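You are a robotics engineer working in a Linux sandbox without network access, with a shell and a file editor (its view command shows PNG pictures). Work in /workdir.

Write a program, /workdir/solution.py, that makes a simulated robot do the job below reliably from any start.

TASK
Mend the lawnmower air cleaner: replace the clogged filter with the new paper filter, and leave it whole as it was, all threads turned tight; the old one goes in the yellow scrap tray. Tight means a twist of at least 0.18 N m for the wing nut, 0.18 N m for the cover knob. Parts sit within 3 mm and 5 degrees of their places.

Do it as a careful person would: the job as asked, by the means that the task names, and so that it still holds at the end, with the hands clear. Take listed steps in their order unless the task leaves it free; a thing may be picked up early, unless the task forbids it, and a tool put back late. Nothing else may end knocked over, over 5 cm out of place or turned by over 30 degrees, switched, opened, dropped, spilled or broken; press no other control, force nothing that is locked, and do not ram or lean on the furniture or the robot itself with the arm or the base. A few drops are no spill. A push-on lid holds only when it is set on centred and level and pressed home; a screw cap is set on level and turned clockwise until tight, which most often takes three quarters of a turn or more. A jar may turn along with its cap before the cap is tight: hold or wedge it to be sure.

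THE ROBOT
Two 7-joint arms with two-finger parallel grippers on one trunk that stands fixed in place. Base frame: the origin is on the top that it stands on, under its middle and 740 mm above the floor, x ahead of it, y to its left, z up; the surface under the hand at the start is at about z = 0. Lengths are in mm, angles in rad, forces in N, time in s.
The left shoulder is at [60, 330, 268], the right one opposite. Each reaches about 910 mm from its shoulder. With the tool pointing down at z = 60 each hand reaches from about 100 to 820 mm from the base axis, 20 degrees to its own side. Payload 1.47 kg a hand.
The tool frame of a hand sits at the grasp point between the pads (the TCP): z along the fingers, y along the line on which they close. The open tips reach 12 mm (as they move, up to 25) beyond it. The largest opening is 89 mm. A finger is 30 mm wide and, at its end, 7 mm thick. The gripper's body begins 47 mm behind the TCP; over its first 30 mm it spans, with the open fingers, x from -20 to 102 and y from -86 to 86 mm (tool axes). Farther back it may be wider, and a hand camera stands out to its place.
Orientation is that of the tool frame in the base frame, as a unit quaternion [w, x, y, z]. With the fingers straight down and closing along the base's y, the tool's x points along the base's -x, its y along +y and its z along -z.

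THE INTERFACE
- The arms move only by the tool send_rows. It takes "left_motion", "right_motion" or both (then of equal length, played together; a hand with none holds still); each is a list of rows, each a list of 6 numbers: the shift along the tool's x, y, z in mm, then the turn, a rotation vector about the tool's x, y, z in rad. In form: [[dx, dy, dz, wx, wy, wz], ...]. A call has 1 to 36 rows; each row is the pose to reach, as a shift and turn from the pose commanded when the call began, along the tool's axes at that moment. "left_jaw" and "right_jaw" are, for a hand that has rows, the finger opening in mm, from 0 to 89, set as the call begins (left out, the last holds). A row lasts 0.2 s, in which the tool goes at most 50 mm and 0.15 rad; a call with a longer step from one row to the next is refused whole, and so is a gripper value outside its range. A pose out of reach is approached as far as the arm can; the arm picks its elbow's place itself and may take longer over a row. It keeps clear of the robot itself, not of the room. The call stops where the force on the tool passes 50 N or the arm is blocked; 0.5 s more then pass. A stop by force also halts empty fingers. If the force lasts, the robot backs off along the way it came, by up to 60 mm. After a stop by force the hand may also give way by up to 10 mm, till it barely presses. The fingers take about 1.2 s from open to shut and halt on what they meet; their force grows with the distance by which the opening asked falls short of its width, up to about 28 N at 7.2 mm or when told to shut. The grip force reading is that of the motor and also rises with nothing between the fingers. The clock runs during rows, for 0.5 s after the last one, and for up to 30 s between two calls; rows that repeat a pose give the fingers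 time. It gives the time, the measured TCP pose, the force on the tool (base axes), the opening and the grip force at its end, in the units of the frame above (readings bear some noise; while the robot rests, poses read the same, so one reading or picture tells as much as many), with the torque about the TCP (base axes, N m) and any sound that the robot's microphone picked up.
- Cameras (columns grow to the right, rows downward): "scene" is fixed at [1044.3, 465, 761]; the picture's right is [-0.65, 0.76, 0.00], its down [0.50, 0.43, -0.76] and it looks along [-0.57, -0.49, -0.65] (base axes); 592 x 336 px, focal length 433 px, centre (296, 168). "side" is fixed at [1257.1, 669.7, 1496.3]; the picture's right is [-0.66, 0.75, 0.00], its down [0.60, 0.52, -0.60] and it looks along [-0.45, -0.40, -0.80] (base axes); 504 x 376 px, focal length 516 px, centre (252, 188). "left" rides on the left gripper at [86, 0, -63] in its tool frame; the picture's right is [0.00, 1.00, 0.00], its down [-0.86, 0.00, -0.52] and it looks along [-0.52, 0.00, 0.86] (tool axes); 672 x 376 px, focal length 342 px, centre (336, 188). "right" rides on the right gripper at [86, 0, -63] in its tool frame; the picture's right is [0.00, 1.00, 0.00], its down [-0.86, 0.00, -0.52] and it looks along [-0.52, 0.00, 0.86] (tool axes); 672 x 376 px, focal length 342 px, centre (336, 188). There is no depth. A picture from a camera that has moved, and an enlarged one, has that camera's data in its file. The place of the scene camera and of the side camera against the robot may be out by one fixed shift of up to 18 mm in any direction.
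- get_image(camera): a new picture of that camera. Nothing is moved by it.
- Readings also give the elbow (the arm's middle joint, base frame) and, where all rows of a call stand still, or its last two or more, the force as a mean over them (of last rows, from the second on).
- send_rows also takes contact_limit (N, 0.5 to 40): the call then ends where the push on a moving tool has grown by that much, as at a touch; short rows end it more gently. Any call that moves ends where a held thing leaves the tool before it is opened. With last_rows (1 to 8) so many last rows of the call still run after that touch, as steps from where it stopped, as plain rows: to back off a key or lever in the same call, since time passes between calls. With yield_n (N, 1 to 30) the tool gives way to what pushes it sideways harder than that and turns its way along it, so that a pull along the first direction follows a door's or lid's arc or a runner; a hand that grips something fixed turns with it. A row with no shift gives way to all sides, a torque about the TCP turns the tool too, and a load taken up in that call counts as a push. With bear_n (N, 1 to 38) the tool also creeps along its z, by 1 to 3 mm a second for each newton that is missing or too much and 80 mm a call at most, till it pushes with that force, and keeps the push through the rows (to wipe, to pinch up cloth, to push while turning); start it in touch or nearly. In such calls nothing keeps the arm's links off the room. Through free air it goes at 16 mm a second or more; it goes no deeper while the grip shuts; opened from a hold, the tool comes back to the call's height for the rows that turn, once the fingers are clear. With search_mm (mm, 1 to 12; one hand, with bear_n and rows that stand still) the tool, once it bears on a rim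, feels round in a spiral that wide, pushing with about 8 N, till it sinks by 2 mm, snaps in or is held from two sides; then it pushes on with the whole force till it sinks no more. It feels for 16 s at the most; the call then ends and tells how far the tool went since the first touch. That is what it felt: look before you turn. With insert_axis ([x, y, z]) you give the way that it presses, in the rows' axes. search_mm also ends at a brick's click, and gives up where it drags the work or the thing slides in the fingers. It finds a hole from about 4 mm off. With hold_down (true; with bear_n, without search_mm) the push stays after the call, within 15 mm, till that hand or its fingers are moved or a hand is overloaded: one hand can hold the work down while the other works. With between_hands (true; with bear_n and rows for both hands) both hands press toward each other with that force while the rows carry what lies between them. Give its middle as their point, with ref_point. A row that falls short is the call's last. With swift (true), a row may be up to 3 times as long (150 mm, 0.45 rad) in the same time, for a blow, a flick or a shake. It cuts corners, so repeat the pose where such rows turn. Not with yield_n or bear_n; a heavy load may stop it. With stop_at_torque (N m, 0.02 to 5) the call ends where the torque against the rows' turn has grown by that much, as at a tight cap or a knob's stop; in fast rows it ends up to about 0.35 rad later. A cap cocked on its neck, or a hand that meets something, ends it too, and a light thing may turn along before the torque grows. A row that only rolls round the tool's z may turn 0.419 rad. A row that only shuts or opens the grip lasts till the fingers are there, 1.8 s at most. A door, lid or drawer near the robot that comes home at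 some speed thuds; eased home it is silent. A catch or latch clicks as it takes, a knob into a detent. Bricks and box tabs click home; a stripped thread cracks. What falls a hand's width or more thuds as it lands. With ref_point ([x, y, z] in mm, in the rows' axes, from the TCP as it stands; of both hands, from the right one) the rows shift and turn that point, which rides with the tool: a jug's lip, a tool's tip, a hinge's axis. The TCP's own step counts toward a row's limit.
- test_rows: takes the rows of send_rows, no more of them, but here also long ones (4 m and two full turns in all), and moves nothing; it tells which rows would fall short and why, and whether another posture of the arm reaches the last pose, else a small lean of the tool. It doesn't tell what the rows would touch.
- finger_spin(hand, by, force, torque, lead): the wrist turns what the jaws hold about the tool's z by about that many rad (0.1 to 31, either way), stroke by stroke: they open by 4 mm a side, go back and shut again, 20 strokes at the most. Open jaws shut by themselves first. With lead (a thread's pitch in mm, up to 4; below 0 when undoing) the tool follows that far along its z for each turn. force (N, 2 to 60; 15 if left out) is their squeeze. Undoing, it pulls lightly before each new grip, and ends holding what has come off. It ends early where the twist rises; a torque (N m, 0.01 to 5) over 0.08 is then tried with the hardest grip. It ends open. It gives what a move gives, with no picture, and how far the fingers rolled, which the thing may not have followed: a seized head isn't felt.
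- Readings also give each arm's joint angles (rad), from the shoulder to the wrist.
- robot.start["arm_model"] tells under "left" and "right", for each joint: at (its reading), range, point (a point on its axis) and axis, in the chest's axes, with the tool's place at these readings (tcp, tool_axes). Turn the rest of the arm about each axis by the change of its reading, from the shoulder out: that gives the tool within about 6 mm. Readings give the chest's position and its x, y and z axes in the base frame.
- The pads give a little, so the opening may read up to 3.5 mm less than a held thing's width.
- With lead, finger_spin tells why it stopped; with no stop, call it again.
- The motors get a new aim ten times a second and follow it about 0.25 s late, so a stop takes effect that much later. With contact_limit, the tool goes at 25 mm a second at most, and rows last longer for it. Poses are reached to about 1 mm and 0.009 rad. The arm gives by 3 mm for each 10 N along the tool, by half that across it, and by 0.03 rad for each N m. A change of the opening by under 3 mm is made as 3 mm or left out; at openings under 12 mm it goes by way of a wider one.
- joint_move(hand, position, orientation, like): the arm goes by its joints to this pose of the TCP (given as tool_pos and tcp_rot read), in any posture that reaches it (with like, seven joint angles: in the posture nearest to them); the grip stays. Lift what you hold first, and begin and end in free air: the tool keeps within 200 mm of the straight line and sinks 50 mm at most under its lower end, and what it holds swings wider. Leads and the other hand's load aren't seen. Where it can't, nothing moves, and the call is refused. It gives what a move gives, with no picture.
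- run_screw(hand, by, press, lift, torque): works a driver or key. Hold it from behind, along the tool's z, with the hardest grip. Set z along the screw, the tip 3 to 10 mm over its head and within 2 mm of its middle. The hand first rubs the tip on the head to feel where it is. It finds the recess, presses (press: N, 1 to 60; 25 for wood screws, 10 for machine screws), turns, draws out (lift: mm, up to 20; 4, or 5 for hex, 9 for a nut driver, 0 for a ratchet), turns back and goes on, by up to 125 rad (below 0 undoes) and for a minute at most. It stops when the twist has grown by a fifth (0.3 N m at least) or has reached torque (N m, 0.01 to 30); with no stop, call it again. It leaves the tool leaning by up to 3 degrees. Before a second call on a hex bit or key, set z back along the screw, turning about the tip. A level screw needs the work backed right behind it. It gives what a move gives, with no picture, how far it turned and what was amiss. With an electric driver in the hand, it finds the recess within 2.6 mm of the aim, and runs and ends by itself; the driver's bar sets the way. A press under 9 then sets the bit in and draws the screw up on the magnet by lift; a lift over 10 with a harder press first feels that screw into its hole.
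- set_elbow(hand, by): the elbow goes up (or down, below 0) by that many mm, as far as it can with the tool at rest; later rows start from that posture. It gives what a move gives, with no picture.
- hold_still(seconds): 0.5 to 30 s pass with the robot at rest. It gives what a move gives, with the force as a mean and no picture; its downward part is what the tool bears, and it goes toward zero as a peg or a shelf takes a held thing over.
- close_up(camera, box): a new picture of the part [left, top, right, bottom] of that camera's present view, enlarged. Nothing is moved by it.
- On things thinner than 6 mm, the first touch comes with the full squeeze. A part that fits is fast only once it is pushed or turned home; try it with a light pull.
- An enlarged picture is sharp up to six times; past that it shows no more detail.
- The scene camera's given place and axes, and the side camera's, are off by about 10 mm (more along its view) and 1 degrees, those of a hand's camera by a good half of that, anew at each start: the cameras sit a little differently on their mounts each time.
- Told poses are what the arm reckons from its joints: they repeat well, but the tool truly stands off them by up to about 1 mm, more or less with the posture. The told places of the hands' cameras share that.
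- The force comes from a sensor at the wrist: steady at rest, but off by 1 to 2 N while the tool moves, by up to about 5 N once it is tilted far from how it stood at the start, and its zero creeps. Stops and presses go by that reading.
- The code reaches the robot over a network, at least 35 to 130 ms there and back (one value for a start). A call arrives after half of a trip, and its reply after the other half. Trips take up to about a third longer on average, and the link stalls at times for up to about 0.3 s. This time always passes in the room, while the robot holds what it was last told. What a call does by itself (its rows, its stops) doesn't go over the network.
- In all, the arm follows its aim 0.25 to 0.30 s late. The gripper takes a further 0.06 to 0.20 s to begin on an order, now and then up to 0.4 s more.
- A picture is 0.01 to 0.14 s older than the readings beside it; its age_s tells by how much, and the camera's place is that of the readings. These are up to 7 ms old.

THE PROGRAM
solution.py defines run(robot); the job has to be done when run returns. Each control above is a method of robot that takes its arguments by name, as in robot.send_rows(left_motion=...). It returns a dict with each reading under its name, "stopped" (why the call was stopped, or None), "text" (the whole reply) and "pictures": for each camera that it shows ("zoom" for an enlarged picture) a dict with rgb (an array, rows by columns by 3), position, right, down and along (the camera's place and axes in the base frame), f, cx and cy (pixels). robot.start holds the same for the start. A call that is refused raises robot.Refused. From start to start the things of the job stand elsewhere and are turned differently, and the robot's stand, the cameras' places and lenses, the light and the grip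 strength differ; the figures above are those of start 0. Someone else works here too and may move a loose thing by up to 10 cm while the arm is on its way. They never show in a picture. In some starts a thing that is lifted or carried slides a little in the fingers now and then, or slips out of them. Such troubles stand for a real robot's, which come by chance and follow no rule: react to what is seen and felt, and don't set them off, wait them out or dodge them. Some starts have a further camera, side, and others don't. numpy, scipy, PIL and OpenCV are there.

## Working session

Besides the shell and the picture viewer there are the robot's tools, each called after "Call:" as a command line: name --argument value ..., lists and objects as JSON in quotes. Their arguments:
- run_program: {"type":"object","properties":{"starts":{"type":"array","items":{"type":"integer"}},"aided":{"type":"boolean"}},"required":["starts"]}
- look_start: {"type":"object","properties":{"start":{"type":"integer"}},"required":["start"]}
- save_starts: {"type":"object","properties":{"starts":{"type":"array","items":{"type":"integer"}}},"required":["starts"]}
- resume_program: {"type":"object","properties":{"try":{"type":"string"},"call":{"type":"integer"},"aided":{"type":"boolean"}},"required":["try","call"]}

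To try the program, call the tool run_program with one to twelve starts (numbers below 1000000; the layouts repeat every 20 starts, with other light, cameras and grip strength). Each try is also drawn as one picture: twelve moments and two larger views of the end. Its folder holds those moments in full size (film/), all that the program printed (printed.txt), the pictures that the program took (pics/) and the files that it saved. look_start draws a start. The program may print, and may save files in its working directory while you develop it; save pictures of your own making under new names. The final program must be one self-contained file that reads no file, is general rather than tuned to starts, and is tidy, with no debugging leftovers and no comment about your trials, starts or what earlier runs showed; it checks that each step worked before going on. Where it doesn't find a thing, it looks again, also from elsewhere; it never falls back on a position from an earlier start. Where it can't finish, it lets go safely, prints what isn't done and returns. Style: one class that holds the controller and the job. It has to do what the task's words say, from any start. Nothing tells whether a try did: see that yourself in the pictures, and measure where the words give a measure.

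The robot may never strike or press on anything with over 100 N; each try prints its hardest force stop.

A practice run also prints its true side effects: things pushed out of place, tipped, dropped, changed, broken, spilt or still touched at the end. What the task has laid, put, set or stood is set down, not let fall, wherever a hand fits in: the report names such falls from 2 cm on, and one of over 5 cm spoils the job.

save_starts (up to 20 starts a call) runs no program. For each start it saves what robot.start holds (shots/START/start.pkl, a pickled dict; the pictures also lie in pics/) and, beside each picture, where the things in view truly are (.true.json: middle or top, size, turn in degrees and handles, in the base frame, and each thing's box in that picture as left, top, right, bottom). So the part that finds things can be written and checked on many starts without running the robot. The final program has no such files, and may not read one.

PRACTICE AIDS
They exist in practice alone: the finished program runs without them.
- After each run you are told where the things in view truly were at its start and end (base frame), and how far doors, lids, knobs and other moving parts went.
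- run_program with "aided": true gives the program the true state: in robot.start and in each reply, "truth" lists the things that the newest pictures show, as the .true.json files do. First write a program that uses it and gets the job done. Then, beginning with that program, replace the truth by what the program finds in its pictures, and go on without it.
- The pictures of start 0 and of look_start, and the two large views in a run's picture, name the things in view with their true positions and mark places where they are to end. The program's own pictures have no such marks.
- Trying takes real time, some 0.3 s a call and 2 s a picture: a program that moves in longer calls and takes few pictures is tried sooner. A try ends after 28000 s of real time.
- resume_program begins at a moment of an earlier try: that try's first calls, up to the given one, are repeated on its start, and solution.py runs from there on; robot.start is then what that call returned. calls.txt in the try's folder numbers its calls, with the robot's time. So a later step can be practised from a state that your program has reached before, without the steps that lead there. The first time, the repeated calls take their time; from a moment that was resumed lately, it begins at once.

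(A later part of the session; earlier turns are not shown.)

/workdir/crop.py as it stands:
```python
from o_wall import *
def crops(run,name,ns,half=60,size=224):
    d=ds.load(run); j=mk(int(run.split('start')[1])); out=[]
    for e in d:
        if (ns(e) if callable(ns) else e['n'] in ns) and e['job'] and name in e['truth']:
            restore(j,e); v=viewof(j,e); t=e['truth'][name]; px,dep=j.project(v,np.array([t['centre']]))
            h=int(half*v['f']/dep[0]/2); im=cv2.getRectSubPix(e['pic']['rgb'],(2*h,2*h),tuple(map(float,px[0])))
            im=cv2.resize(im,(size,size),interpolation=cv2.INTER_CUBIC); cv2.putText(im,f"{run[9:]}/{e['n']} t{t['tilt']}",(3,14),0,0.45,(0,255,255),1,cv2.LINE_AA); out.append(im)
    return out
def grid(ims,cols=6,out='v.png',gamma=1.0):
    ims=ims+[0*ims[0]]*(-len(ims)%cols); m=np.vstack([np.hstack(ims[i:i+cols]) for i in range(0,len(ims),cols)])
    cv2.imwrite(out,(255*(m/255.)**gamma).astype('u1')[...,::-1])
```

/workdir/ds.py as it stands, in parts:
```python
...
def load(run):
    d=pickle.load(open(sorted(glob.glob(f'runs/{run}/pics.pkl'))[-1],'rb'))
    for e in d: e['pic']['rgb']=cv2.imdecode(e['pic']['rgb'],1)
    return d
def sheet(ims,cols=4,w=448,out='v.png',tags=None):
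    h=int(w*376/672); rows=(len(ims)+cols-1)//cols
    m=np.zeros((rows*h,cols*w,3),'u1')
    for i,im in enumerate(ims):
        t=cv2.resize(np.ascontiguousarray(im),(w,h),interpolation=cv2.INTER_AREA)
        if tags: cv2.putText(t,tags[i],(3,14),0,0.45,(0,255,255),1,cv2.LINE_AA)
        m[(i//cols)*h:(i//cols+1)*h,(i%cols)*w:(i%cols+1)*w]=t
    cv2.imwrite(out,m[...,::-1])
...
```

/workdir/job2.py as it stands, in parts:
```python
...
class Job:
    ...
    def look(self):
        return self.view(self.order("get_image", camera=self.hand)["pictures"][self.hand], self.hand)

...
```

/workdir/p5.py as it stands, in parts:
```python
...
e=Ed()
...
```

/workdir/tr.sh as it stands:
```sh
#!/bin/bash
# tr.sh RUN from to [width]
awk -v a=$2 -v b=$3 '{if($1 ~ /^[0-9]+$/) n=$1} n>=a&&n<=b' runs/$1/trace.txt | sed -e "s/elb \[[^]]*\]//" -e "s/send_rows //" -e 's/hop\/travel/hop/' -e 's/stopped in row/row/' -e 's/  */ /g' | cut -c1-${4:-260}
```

```bash
cd /workdir && cat > c3.py <<'EOF'
from crop import *
ims=[]
for run,name,a,b in (('031_start9','cover',120,240),('031_start4','nut',480,600),('031_start7','cover',160,290),('031_start1','nut',335,460),('031_start10','knob',70,250),('031_start12','nut',690,810)):
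    d=ds.load(run)
    es=[e for e in d if a<e['n']<b and name in e['now']]
    la=[e for e in es if 'look_around' in e['tag']]
    es=(la or es)[:6]
    print(run,[e['n'] for e in es],es[-1]['truth'][name] if es else None)
    c=crops(run,name,[e['n'] for e in es],half=200 if name=='cover' else 120,size=230)
    ims+=c+[np.zeros((230,230,3),'u1')]*(6-len(c))
grid(ims,6,gamma=0.65)
EOF
python c3.py
```

```text
031_start9 [127, 130, 133, 143, 146, 149] {'name': 'air filter cover', 'centre': [458.0, 176.0, 38.0], 'size': [77.0, 77.0, 82.0], 'yaw': 5.0, 'tilt': 90, 'foot_top_z': [-16.0, 91.0]}
031_start4 [485, 488, 491, 507, 537, 552] {'name': 'wing nut', 'centre': [291.0, 228.0, 6.0], 'size': [34.0, 16.0, 14.0], 'yaw': 97.0, 'tilt': 131, 'foot_top_z': [-5.0, 17.0]}
031_start7 [189, 192, 195, 210, 213, 216] {'name': 'air filter cover', 'centre': [402.0, 37.0, 49.0], 'size': [77.0, 77.0, 82.0], 'yaw': -155.0, 'tilt': 14, 'foot_top_z': [-2.0, 100.0]}
031_start1 [354, 360, 363, 366, 378, 381] {'name': 'wing nut', 'centre': [386.0, 95.0, 19.0], 'size': [34.0, 16.0, 14.0], 'yaw': 155.0, 'tilt': 0, 'foot_top_z': [12.0, 26.0]}
031_start10 [73, 76, 79, 97, 100, 103] {'name': 'cover knob', 'centre': [336.0, 83.0, 17.0], 'size': [34.0, 34.0, 19.0], 'yaw': 0.0, 'tilt': 90, 'foot_top_z': [-7.0, 41.0]}
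031_start12 [703, 711, 718, 729, 733, 756] {'name': 'wing nut', 'centre': [347.0, 193.0, 7.0], 'size': [34.0, 16.0, 14.0], 'yaw': -127.0, 'tilt': 151, 'foot_top_z': [-3.0, 17.0]}
```

View /workdir/v.png

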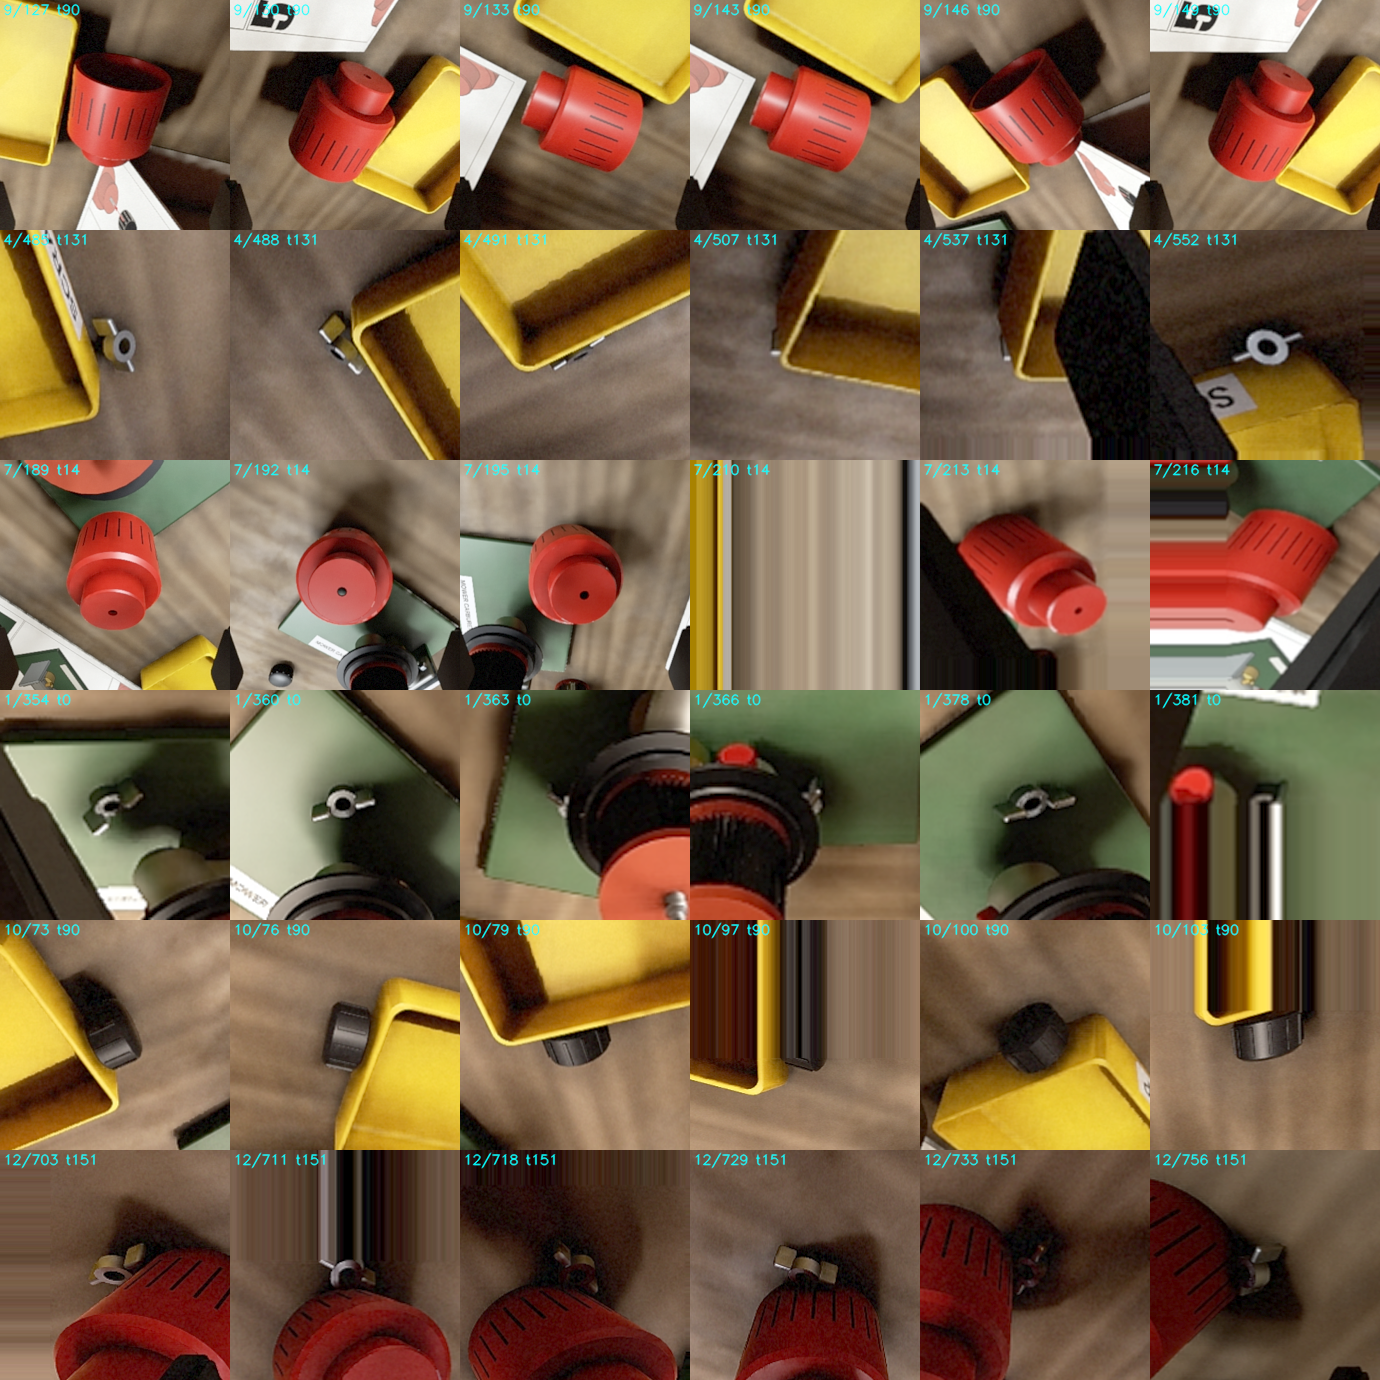

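```bash
cd /workdir && f(){ echo "== $1"; ./tr.sh $1 $2 $3 400 | grep -A1 "get_image" | grep -v "^--" | grep -v test_rows | sed -e 's/get_image//' -e 's/examine\///g' -e 's/\/look taken//' | tr -d '\n' | sed -e 's/ \?\([0-9][0-9][0-9]\?  [a-z]\)/\n\1/g' | sed -e 's/\/-\?[0-9]*\.0 / /g' -e 's/tip/t/g' | cut -c1-215; echo; }; f 031_start4 470 492; f 031_start7 160 196;  f 031_start1 335 367; f 031_start10 60 80; f 031_start12 690 734; ./tr.sh 031_start10 515 526 250;  ./tr.sh 031_start9 133 156 250 | grep -v NOTE
```

```text
== 031_start4

475  locate NOTE nut 0.16 0.18 d[-136.2 -235.4] h-2 t0.0 z10 | 0.13 0.21 d[-236. -126.8] h-4 t1.6 z0 | 0.13 0.21 d[0.9 0.6] h37 t0.0 z0 | 0.13 0.22 d[-236.8 -156. ] h361 t1.6 z0 | 0.12 0.05 d[-438.3 -171.2] h359 t1.
477  on_stud/view_carburettor/look_at_stud NOTE carburettor 0.58 0.32 d[ 0.2 -0. ] h88 t0.0 z0 | 0.58 0.32 d[ 0.2 -0. ] h88 t0.0 z0
479  on_stud/view_carburettor/look_at_stud NOTE carburettor 0.53 0.34 d[-0.1 -0.2] h88 t0.0 z0 | 0.52 0.33 d[-0.1 -0.2] h87 t0.0 z0
482  find/locate NOTE nut 0.22 0.31 d[-0.9 1.6] h7 t0.0 z0 | 0.20 0.14 d[ 95.6 -350.4] h36 t0.0 z0 | 0.12 0.17 d[ 12.4 -64.3] h180 t0.0 z4 | 0.12 0.15 d[ 91. -349.5] h206 t1.6 z0 | 0.11 0.22 d[ 15.6 -62.3] h5 t0.0 z
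485  look_around
488  look_around
491  look_around NOTE nut 0.08 0.11 d[-10. -7.3] h152 t0.0 z0 | 0.07 0.19 d[-2.8 -1.4] h4 t3.1 z0 | 0.07 0.23 d[-241.3 -149.1] h3 t1.6 z0 | 0.07 0.24 d[-241.2 -149.3] h364 t1.6 z0 | 0.05 0.19 d[-0.8 -0.5] h1 t2.3 z0

== 031_start7

166  locate NOTE cover 0.52 0.11 d[0.3 1.5] h0 t0.0 z10 | 0.50 0.09 d[-7.3 -1.8] h-0 t0.0 z0 | 0.45 0.15 d[-2.8 -2.9] h138 t1.6 z0 | 0.45 0.16 d[ 3.2 -3. ] h150 t1.6 z10 | 0.43 0.10 d[1.5 6.3] h240 t1.6 z10 | 0.43 0
168  on_stud/view_carburettor/look_at_stud NOTE carburettor 0.45 0.27 d[-0.8 -0.2] h83 t0.0 z0 | 0.45 0.26 d[-0.8 -0.2] h83 t0.0 z0
171  find/locate NOTE cover 0.22 0.15 d[2.5 2.6] h0 t0.0 z0 | 0.19 0.08 d[-210.6 226.3] h178 t1.6 z0 | 0.18 0.08 d[-205. 221.8] h156 t1.6 z0 | 0.14 0.09 d[-216.6 227.7] h-0 t3.1 z0 | 0.13 0.08 d[-209. 226.8] h3 t1.6
174  find/locate NOTE cover 0.51 0.13 d[2.1 5.1] h-0 t0.0 z10 | 0.51 0.10 d[-10.2 -1. ] h0 t0.0 z0 | 0.46 0.14 d[-0.9 -3.2] h141 t1.6 z0 | 0.44 0.12 d[ 1.2 -0.8] h154 t1.6 z10 | 0.43 0.15 d[-3.4 4. ] h274 t1.6 z0 | 
177  find/locate NOTE cover 0.51 0.15 d[-8.7 -8.5] h-0 t0.0 z0 | 0.50 0.15 d[ 0.2 -0.8] h0 t0.0 z10 | 0.42 0.10 d[-1.7 7. ] h89 t1.6 z0 | 0.42 0.11 d[0.6 6.9] h83 t1.6 z0 | 0.40 0.11 d[-1.3 -0. ] h43 t1.6 z10 | 0.40
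180  find/locate NOTE cover 0.54 0.15 d[-4.2 -3.4] h188 t1.6 z0 | 0.52 0.13 d[-9.9 -2.9] h189 t1.6 z10 | 0.51 0.12 d[2.2 1.5] h0 t0.0 z10 | 0.49 0.12 d[9.3 0.7] h0 t0.0 z0 | 0.44 0.11 d[16.1 7.5] h300 t1.6 z0 | 0.43
183  find/locate NOTE cover 0.20 0.11 d[-214.5 213.2] h270 t1.6 z0 | 0.16 0.15 d[-212.6 212.6] h122 t1.6 z0 | 0.15 0.13 d[-212.1 208.4] h-0 t0.0 z0 | 0.14 0.08 d[-44.4 -29.8] h61 t1.6 z10 | 0.13 0.12 d[-47.3 -21.6] 
186  find/locate NOTE cover 0.55 0.14 d[-3.4 -2.9] h259 t1.6 z0 | 0.55 0.14 d[-3.2 -2.9] h258 t1.6 z0 | 0.55 0.15 d[3.9 1. ] h-0 t0.0 z10 | 0.47 0.13 d[3.9 8.2] h-0 t0.0 z0 | 0.46 0.09 d[ 3.2 -12.8] h272 t1.6 z10 | 
189  look_around
192  look_around
195  look_around NOTE cover 0.49 0.08 d[0.4 0.9] h0 t0.0 z10 | 0.38 0.07 d[0.5 3.2] h249 t1.6 z10 | 0.37 0.07 d[-2.3 -4. ] h0 t0.0 z0 | 0.34 0.07 d[ 2.1 -4.3] h264 t1.6 z0 | 0.34 0.07 d[-6.1 -2.3] h7 t1.6 z10 | 0.34

== 031_start1

344  locate NOTE nut 0.18 0.26 d[-237. 87.4] h342 t1.6 z0 | 0.18 0.26 d[-237.3 87.4] h-18 t1.6 z0 | 0.18 0.27 d[212.5 245.1] h160 t0.0 z0 | 0.11 0.27 d[-238.1 88.6] h-12 t0.0 z0 | 0.10 0.27 d[-239.9 88.8] h346 t2.3 
347  look_around
351  look_around
354  look_around NOTE nut 0.05 0.04 d[435.1 311.6] h180 t1.6 z0 | 0.05 0.04 d[435.1 311.6] h180 t1.6 z0 | 0.04 0.03 d[435.1 267.2] h179 t1.6 z0 | 0.04 0.03 d[436.1 266.1] h-1 t0.0 z0 | 0.03 0.03 d[437. 309.] h180 t2
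357  find/locate NOTE nut 0.13 0.32 d[-1.1 1.3] h65 t0.0 z10 | 0.09 0.00 d[255.4 285.4] h128 t0.0 z0 | 0.06 0.29 d[-0.3 0.2] h75 t3.1 z10 | 0.05 0.25 d[-7.7 10.6] h49 t1.6 z10 | 0.04 0.22 d[ 1.3 -0.6] h223 t1.6 z10 
360  look_around
363  look_around
366  look_around NOTE nut 0.09 0.19 d[-236.6 88.5] h-3 t1.6 z0 | 0.09 0.19 d[-236.5 88.6] h357 t1.6 z0 | 0.06 0.21 d[-235.8 85.6] h8 t0.0 z0 | 0.06 0.14 d[-80.3 -68.1] h4 t0.0 z10 | 0.05 0.25 d[-236.4 88.5] h8 t3.1 

== 031_start10

70  locate NOTE knob 0.23 0.18 d[11.5 0.9] h76 t1.6 z0 | 0.23 0.18 d[10.4 -1.7] h255 t1.6 z0 | 0.22 0.20 d[9.9 3. ] h98 t1.6 z0 | 0.22 0.19 d[13.6 -0.5] h275 t1.6 z0 | 0.19 0.14 d[-110. -87.7] h182 t1.6 z10 | 0.19 0
073  look_around
76  look_around
79  look_around NOTE knob 0.09 0.11 d[-90.8 -92.5] h-14 t1.6 z10 | 0.09 0.11 d[-93.8 -92.3] h172 t1.6 z10 | 0.09 0.09 d[-91. -93.8] h-0 t0.0 z10 | 0.08 0.11 d[-90.1 -89.9] h151 t1.6 z10 | 0.08 0.09 d[-106.6 -7.6] h0

== 031_start12

691  look_around
696  look_around
703  look_around NOTE nut 0.10 0.12 d[ -95.2 -113.3] h108 t0.0 z10 | 0.09 0.16 d[-175.1 -134.3] h73 t0.0 z10 | 0.07 0.19 d[-102.6 -117.4] h270 t2.3 z10 | 0.06 0.18 d[-169.9 -135.2] h254 t2.3 z10 | 0.06 0.19 d[-169.9
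707  find/locate NOTE nut 0.11 0.26 d[-113.5 107.9] h312 t1.6 z0 | 0.11 0.21 d[-120. 114.8] h146 t0.0 z0 | 0.09 0.07 d[-404.8 102.5] h-46 t1.6 z0 | 0.09 0.25 d[-118.3 113.4] h314 t2.3 z0 | 0.09 0.23 d[-118.6 113.9] 
711  look_around
714  look_around
718  look_around NOTE nut 0.13 0.17 d[-118.1 113.7] h141 t0.0 z0 | 0.08 0.18 d[-111. 105.3] h313 t1.6 z0 | 0.07 0.23 d[-119.7 108.2] h-23 t2.3 z0 | 0.07 0.23 d[-119. 108.8] h338 t2.3 z0 | 0.07 0.16 d[-120.3 106.8] h
722  find/locate NOTE nut 0.09 0.06 d[-404.1 101.6] h-46 t1.6 z0 | 0.08 0.17 d[5.4 7.8] h142 t0.0 z0 | 0.08 0.05 d[-476. 32.5] h315 t1.6 z0 | 0.08 0.05 d[-476. 32.1] h-46 t1.6 z0 | 0.08 0.07 d[-397. 111.3] h319 t1.6
725  find/locate NOTE nut 0.12 0.23 d[-10.9 -9.4] h-39 t0.0 z0 | 0.10 0.19 d[-162.7 -138.7] h122 t0.0 z10 | 0.08 0.19 d[-170.4 -136.6] h73 t1.6 z10 | 0.08 0.18 d[ -4.3 -17.2] h125 t1.6 z0 | 0.07 0.18 d[-171.3 -134. 
729  look_around
733  look_around

515 857.0 l examine/look_around/hop [405.2 723.8 119.9] lean 0.0 q [-1.1 1.3 0.9] F [0.7, -0.2, -0.1] Tz 0.0 w 88.8 None 
516 get_image examine/examine/look_around/look taken
 NOTE knob 0.11 0.07 d[157.1 637.6] h283/0.0 tip1.6 z0 | 0.11 0.07 d[155.9 640.1] h102/0.0 tip1.6 z0 | 0.10 0.07 d[150.3 645. ] h178/0.0 tip1.6 z0 | 0.09 0.06 d[160.8 643.8] h-15/0.0 tip1.6 z0 | 0.09 0.12 d[-39.6 622.1] h261/0.0 tip1.6 z0 | 0.09 0.10
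TROUBLE the knob could not be made out
517 858.9 l recover/recover/jaws [405.2 723.8 119.9] lean 0.0 q [-1.1 1.3 0.9] F [0.6, -0.2, 0.0] Tz 0.0 w 88.8 None 
518 861.9 l recover/recover [404.8 723.5 180.3] lean 0.0 q [-1. 1.4 0.8] F [0.6, -0.2, -0.2] Tz 0.0 w 88.8 None 
519 get_image examine/examine/locate/look taken
 NOTE knob 0.39 0.30 d[-152.3 645.4] h280/0.0 tip1.6 z0 | 0.34 0.20 d[-168.5 644.2] h105/0.0 tip1.6 z0 | 0.33 0.23 d[-180.4 644.1] h95/0.0 tip1.6 z0 | 0.27 0.21 d[-157.2 638.4] h255/0.0 tip1.6 z0 | 0.26 0.16 d[202.2 637. ] h273/0.0 tip1.6 z0 | 0.25 0
520 test_rows examine/look_around/first_in_reach/reaches every row is in reach
521 865.5 l examine/look_around/hop [189.3 740.4 154.2] lean 0.12 q [-1.1 1.3 1.1] F [0.4, 0.0, -0.1] Tz 0.01 w 88.8 None row 9 (left hand): the force on the tool passed its limit at 50 N (the readings are from after the stop); the commanded pose is 
TROUBLE row 9 (left hand): the force on the tool passed its limit at 50 N (the readings are from after the stop); the commanded pose is now the measured one
522 866.3 l recover/recover/jaws [190.2 739.6 153.8] lean 0.09 q [-1.1 1.3 1.1] F [0.4, -0.7, 0.0] Tz 0.03 w 88.8 None 
523 869.2 l recover/recover [191.3 734.8 214.4] lean 0.1 q [-1. 1.4 1. ] F [0.6, -0.4, -0.2] Tz 0.01 w 88.8 None 
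524 test_rows examine/look_around/first_in_reach/reaches every row is in reach
525 870.8 l examine/look_around/hop [189.2 741.6 179.2] lean 0.12 q [-1.1 1.3 1.1] F [0.8, -0.2, -0.2] Tz 0.02 w 88.8 None row 5 (left hand): the force on the tool passed its limit at 54 N (the readings are from after the stop); the commanded pose is
TROUBLE row 5 (left hand): the force on the tool passed its limit at 54 N (the readings are from after the stop); the commanded pose is now the measured one
133 get_image examine/examine/look_around/look taken
134 test_rows fetch/pick/first_in_reach/reaches every row is in reach
135 298.1 l fetch/pick/hop [470.2 160.4 90.1] lean 0.4 q [ 0.5 1. -1.6] F [-0.9, -0.6, -0.2] Tz 0.03 w 68.0 None 
136 get_image fetch/pick/locate/look taken
137 299.0 l erect/fetch/pick/travel [470.5 159.5 91. ] lean 0.4 q [ 0.5 1. -1.6] F [-0.6, -0.6, -0.3] Tz 0.02 w 68.0 None 
138 301.5 l erect/fetch/pick/slide [466.1 153.2 73.4] lean 0.4 q [ 0.5 0.9 -1.6] F [-0.3, -1.1, -0.2] Tz 0.0 w 68.7 None row 10 (left hand): the force on the tool changed by as much as was asked; the commanded pose now lies on the row's line, as far 
TROUBLE the fingers touched something on the way to the cover
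139 302.7 l recover/recover/jaws [466.1 153.4 73.4] lean 0.4 q [ 0.5 0.9 -1.6] F [-0.6, -0.6, -0.2] Tz 0.02 w 85.3 None 
140 305.7 l recover/recover [478.7 172.5 128.3] lean 0.39 q [ 0.4 1.1 -1.5] F [-0.5, -0.6, -0.2] Tz 0.01 w 85.3 None 
141 test_rows examine/look_around/first_in_reach/reaches every row is in reach
142 308.8 l examine/look_around/hop [434.6 163.2 159.9] lean 0.0 q [-0. 0.9 -2.2] F [-0.2, -0.2, -0.1] Tz 0.0 w 88.8 None 
143 get_image examine/examine/look_around/look taken
144 test_rows examine/look_around/first_in_reach/reaches every row is in reach
145 315.4 l examine/look_around/hop [466.2 195.4 160.4] lean 0.0 q [0. 0.9 1.4] F [-0.1, -0.3, 0.1] Tz -0.01 w 88.8 None 
146 get_image examine/examine/look_around/look taken
147 test_rows examine/look_around/first_in_reach/reaches every row is in reach
148 319.9 l examine/look_around/hop [466. 155. 159.7] lean 0.0 q [-0. 0.9 -0.6] F [0.0, -0.1, 0.1] Tz 0.0 w 88.8 None 
149 get_image examine/examine/look_around/look taken
150 test_rows fetch/pick/first_in_reach/reaches every row is in reach
151 327.5 l fetch/pick/hop [473. 161. 90.1] lean 0.39 q [0.5 0.9 1.6] F [-0.7, -0.4, -0.3] Tz 0.03 w 68.0 None 
152 get_image fetch/pick/locate/look taken
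153 328.4 l erect/fetch/pick/travel [473.1 161. 90.5] lean 0.39 q [0.5 0.9 1.6] F [-0.7, -0.6, -0.2] Tz 0.03 w 68.0 None 
154 330.9 l erect/fetch/pick/slide [469.7 154.1 73.3] lean 0.39 q [0.5 0.9 1.6] F [-0.7, -0.7, 1.4] Tz 0.03 w 68.7 None row 9 (left hand): the force on the tool changed by as much as was asked; the commanded pose now lies on the row's line, as far al
TROUBLE the fingers touched something on the way to the cover
155 332.1 l recover/recover/jaws [469.1 154.6 72.3] lean 0.39 q [0.5 0.9 1.6] F [-0.8, -0.6, -0.2] Tz 0.02 w 85.3 None 
156 335.1 l recover/recover [482. 174. 128.5] lean 0.39 q [0.4 1. 1.6] F [-0.4, -0.4, -0.4] Tz 0.0 w 85.3 None 
```

```bash
cd /workdir && cat > c3.py <<'EOF'
from crop import *
d=ds.load('031_start10')
es=[e for e in d if e['n']>505][-3:]+[e for e in d if e['tag'] in('start scene','start side')]
d=ds.load('031_start9'); es+=[e for e in d if e['tag'] in('start scene','start side')]+[e for e in d if e['n'] in (136,152)]
ds.sheet([(255*(e['pic']['rgb']/255)**.7).astype('u1') for e in es],3,460,tags=[f"{e['n']} {e['tag'][-24:]}" for e in es])
EOF
python c3.py
```

```text
(no output)
```

View /workdir/v.png

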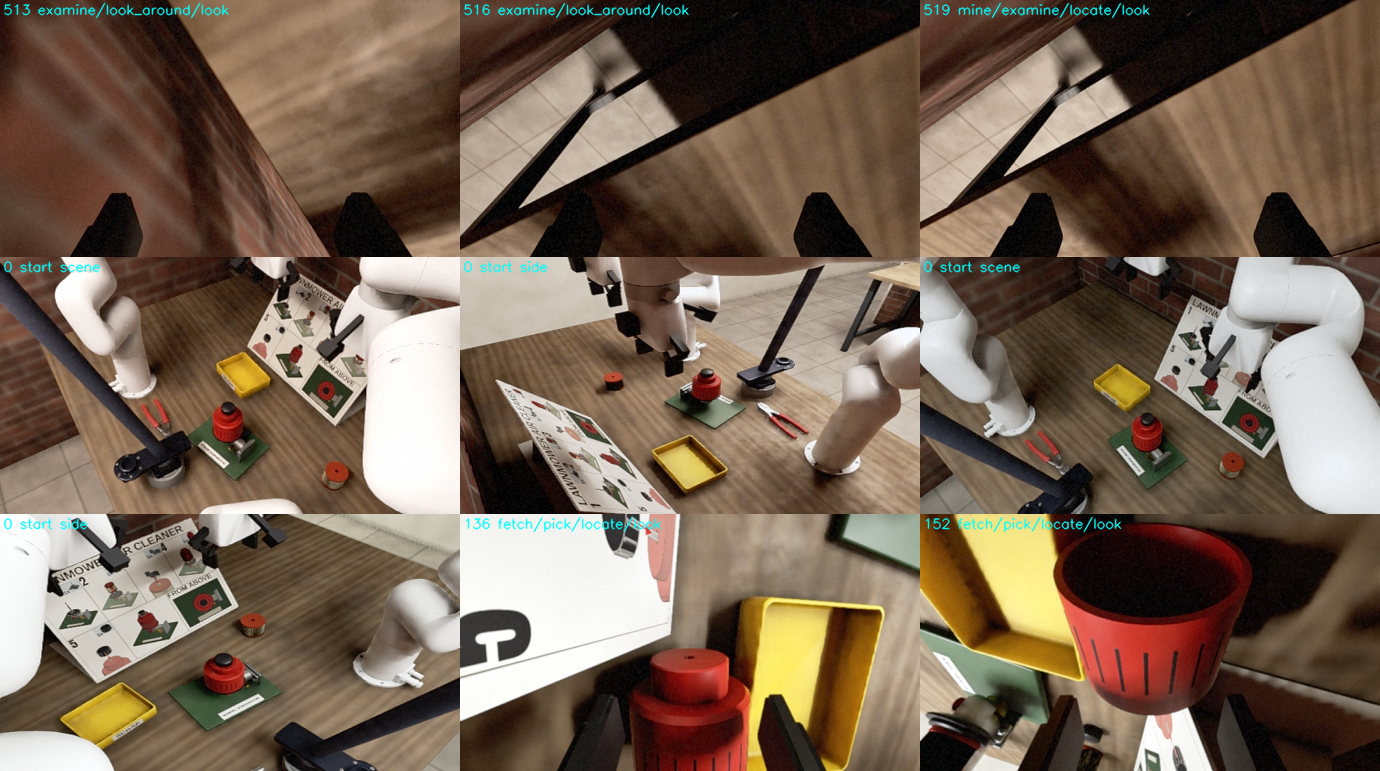

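```bash
cd /workdir; ./tr.sh 031_start12 545 650 270 | grep "pick/s\|lift\|set_down" | grep -v "test_rows\|get_image" | sed -e 's/erect\///' -e 's/fetch\///' -e 's/row [0-9]* (.*//' -e 's/Tz [^ ]* //' ; python - <<'EOF'
from crop import *
d=ds.load('031_start12')
es=[e for e in d if 545<e['n']<650 and 'pick/locate' in e['tag']]
ims=crops('031_start12','nut',[e['n'] for e in es],half=90,size=280)
grid(ims,5,gamma=0.6)
EOF
```

```text
622 1040.5 r pick/slide [449.9 3.9 29.1] lean 0.29 q [-0.2 0.1 0.1] F [-0.5, -0.3, -0.1] w 46.0 None 
623 1041.9 r pick/shut/jaws [451.9 4.8 34.9] lean 0.3 q [-0.1 0.1 0.1] F [-0.8, -2.3, 7.9] w 23.2 None 
624 1043.0 r pick/lift/slide [450.1 3.9 38.9] lean 0.29 q [-0.1 0.2 0.1] F [-0.2, -0.4, -0.7] w 23.2 nut in-hand [-8. -4. 23.] tilt 90 yaw -46.0 
626 1045.8 r set_down/hop [406.8 -93.6 70.9] lean 0.58 q [ 0.7 -0.1 -1.3] F [-0.2, -0.5, -0.8] w 23.2 nut in-hand [-9. -3. 23.] tilt 74 yaw -34.0 
627 1047.6 set_elbow r set_down/hop/mind_elbow [407.1 -93.9 71.4] lean 0.58 q [ 1.6 0.1 -2.1] F [-0.3, -0.1, -0.6] w 23.2 nut in-hand [-9. -2. 23.] tilt 74 yaw -34.0 ['right hand out of reach, approached as far as the arm can: row 1']
628 1049.8 r set_down/hop [ 345.8 -236. 59.7] lean 1.05 q [ 1.4 1. -2.8] F [0.0, -0.6, -0.7] w 23.2 nut in-hand [-9. -4. 23.] tilt 47 yaw -37.0 
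629 1054.4 r set_down/slide [ 346.3 -234.4 32. ] lean 1.05 q [ 1.4 0.9 -2.9] F [0.1, -0.7, 0.3] w 23.2 nut in-hand [-10. -3. 23.] tilt 47 yaw -37.0 
630 1055.7 r set_down/jaws [ 346.3 -234.4 31.9] lean 1.05 q [ 1.4 0.9 -2.9] F [-0.1, -0.5, -0.4] w 46.0 nut in-hand [-17. -5. 20.] tilt 0 yaw -51.0 
631 1057.3 r set_down/travel [ 328.8 -297.8 72.3] lean 1.05 q [ 1.1 1.2 -2.8] F [0.1, -0.1, -0.6] w 46.0 None 
```

View /workdir/v.png

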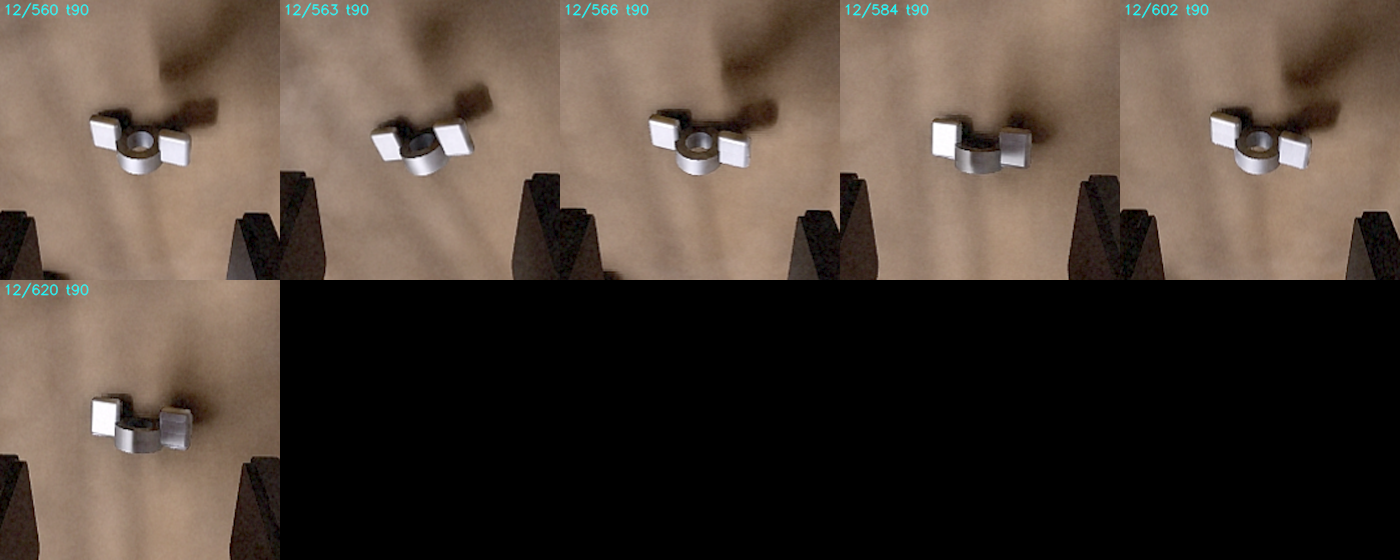

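```bash
cd /workdir && ./tr.sh 031_start12 556 622 200 | grep -v "test_rows\|look_around" | sed -e 's/erect\///' -e 's/fetch\///' -e 's/Tz [^ ]* //' | cut -c1-170
```

```text
 NOTE nut 0.14 0.28 d[-1.8 -0. ] h35/-51.0 tip1.6 z0 | 0.13 0.19 d[-1.4 -1. ] h24/-51.0 tip0.0 z0 | 0.10 0.21 d[-1.2 -1.5] h36/-51.0 tip2.3 z0 | 0.09 0.21 d[-1.9 0.3] h27
559 950.8 r pick/hop [457.3 9.3 72.6] lean 0.3 q [0. 1.2 0.1] F [-0.2, -0.2, -0.3] w 46.0 None 
560 get_image pick/locate/look taken
 NOTE nut 0.23 0.19 d[-1.1 0.7] h30/-51.0 tip1.6 z0 | 0.22 0.17 d[-3.8 -2.3] h42/-51.0 tip1.6 z0
 NOTE nut 0.24 0.23 d[-1.2 0.1] h17/-51.0 tip1.6 z0 | 0.12 0.17 d[-125.3 51.5] h16/-51.0 tip1.6 z0 | 0.12 0.13 d[-213.9 62.5] h372/-51.0 tip1.6 z10 | 0.09 0.11 d[-130. 89
562 954.6 r pick/hop [454.9 4.5 71.2] lean 0.0 q [0. 0.7 0.4] F [-0.2, 0.1, -0.8] w 46.0 None 
563 get_image pick/locate/look taken
 NOTE nut 0.21 0.22 d[-1. 0.1] h37/-51.0 tip1.6 z0 | 0.21 0.22 d[-1. 0.1] h37/-51.0 tip1.6 z0
565 956.9 r pick/hop [458.2 9.8 72.6] lean 0.3 q [-0. 1.2 0.1] F [-0.2, -0.5, -0.1] w 46.0 None 
566 get_image pick/locate/look taken
 NOTE nut 0.23 0.16 d[-3.8 -0.6] h19/-51.0 tip1.6 z0 | 0.23 0.17 d[-4.1 -2.4] h42/-51.0 tip1.6 z0
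 NOTE nut 0.23 0.16 d[-4.3 -2.4] h43/-51.0 tip1.6 z0 | 0.14 0.16 d[-133.9 79.3] h13/-51.0 tip1.6 z0 | 0.11 0.13 d[-229.4 59.4] h354/-51.0 tip1.6 z10 | 0.09 0.18 d[-119.3 
 NOTE nut 0.15 0.26 d[-1.9 -0.1] h41/-51.0 tip1.6 z0 | 0.12 0.19 d[-1.7 -0.8] h23/-51.0 tip0.0 z0 | 0.10 0.23 d[-2.6 -0.4] h33/-51.0 tip2.3 z0 | 0.09 0.22 d[-1. -0.8] h27
583 982.9 r pick/hop [439.3 -4.3 72.5] lean 0.3 q [-0.1 0.2 0.1] F [0.2, 0.0, -0.4] w 46.0 None 
584 get_image pick/locate/look taken
 NOTE nut 0.24 0.21 d[-2.3 -0.8] h33/-51.0 tip1.6 z0 | 0.15 0.13 d[-5.2 -4.1] h51/-51.0 tip1.6 z0
 NOTE nut 0.15 0.13 d[-3.2 -4.4] h40/-51.0 tip1.6 z0 | 0.10 0.19 d[-15.4 0. ] h130/-51.0 tip1.6 z0 | 0.09 0.13 d[-126.9 67.5] h-3/-51.0 tip1.6 z10 | 0.07 0.12 d[-5.5 -4.1
 NOTE nut 0.15 0.26 d[-1.8 -0.1] h41/-51.0 tip1.6 z0 | 0.12 0.18 d[-1.3 -1.2] h22/-51.0 tip0.0 z0 | 0.10 0.22 d[-3. -1.2] h29/-51.0 tip2.3 z0 | 0.09 0.21 d[-0.7 -1.2] h28
601 1008.7 r pick/hop [456.9 10.2 72.3] lean 0.3 q [-0.1 1.2 0. ] F [-0.4, -0.2, 0.0] w 45.6 None 
602 get_image pick/locate/look taken
 NOTE nut 0.22 0.17 d[-3.4 -0.6] h19/-51.0 tip1.6 z0 | 0.22 0.16 d[-6. -3.4] h35/-51.0 tip1.6 z0
 NOTE nut 0.22 0.16 d[-6. -3.3] h35/-51.0 tip1.6 z0 | 0.14 0.14 d[-124.8 49.1] h16/-51.0 tip1.6 z0 | 0.12 0.14 d[-133.7 78.8] h14/-51.0 tip1.6 z0 | 0.09 0.13 d[-5.2 -5.2]
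 NOTE nut 0.15 0.25 d[-1.8 -0.3] h42/-51.0 tip1.6 z0 | 0.13 0.18 d[-1.3 -1.1] h22/-51.0 tip0.0 z0 | 0.10 0.22 d[-2.2 -0.4] h35/-51.0 tip2.3 z0 | 0.09 0.20 d[-1.7 0.2] h26
619 1035.4 r pick/hop [439.4 -5.3 73. ] lean 0.29 q [-0.1 0.2 0. ] F [-0.3, -0.4, -0.3] w 46.0 None 
620 get_image pick/locate/look taken
 NOTE nut 0.13 0.14 d[-3.2 -4. ] h53/-51.0 tip1.6 z0 | 0.12 0.24 d[-1.3 -0.2] h38/-51.0 tip1.6 z0
621 1036.7 r pick/travel [440.7 -4.9 73.2] lean 0.29 q [-0.1 0.2 0. ] F [-0.2, -0.3, -0.5] w 46.0 None 
622 1040.5 r pick/slide [449.9 3.9 29.1] lean 0.29 q [-0.2 0.1 0.1] F [-0.5, -0.3, -0.1] w 46.0 None 
```

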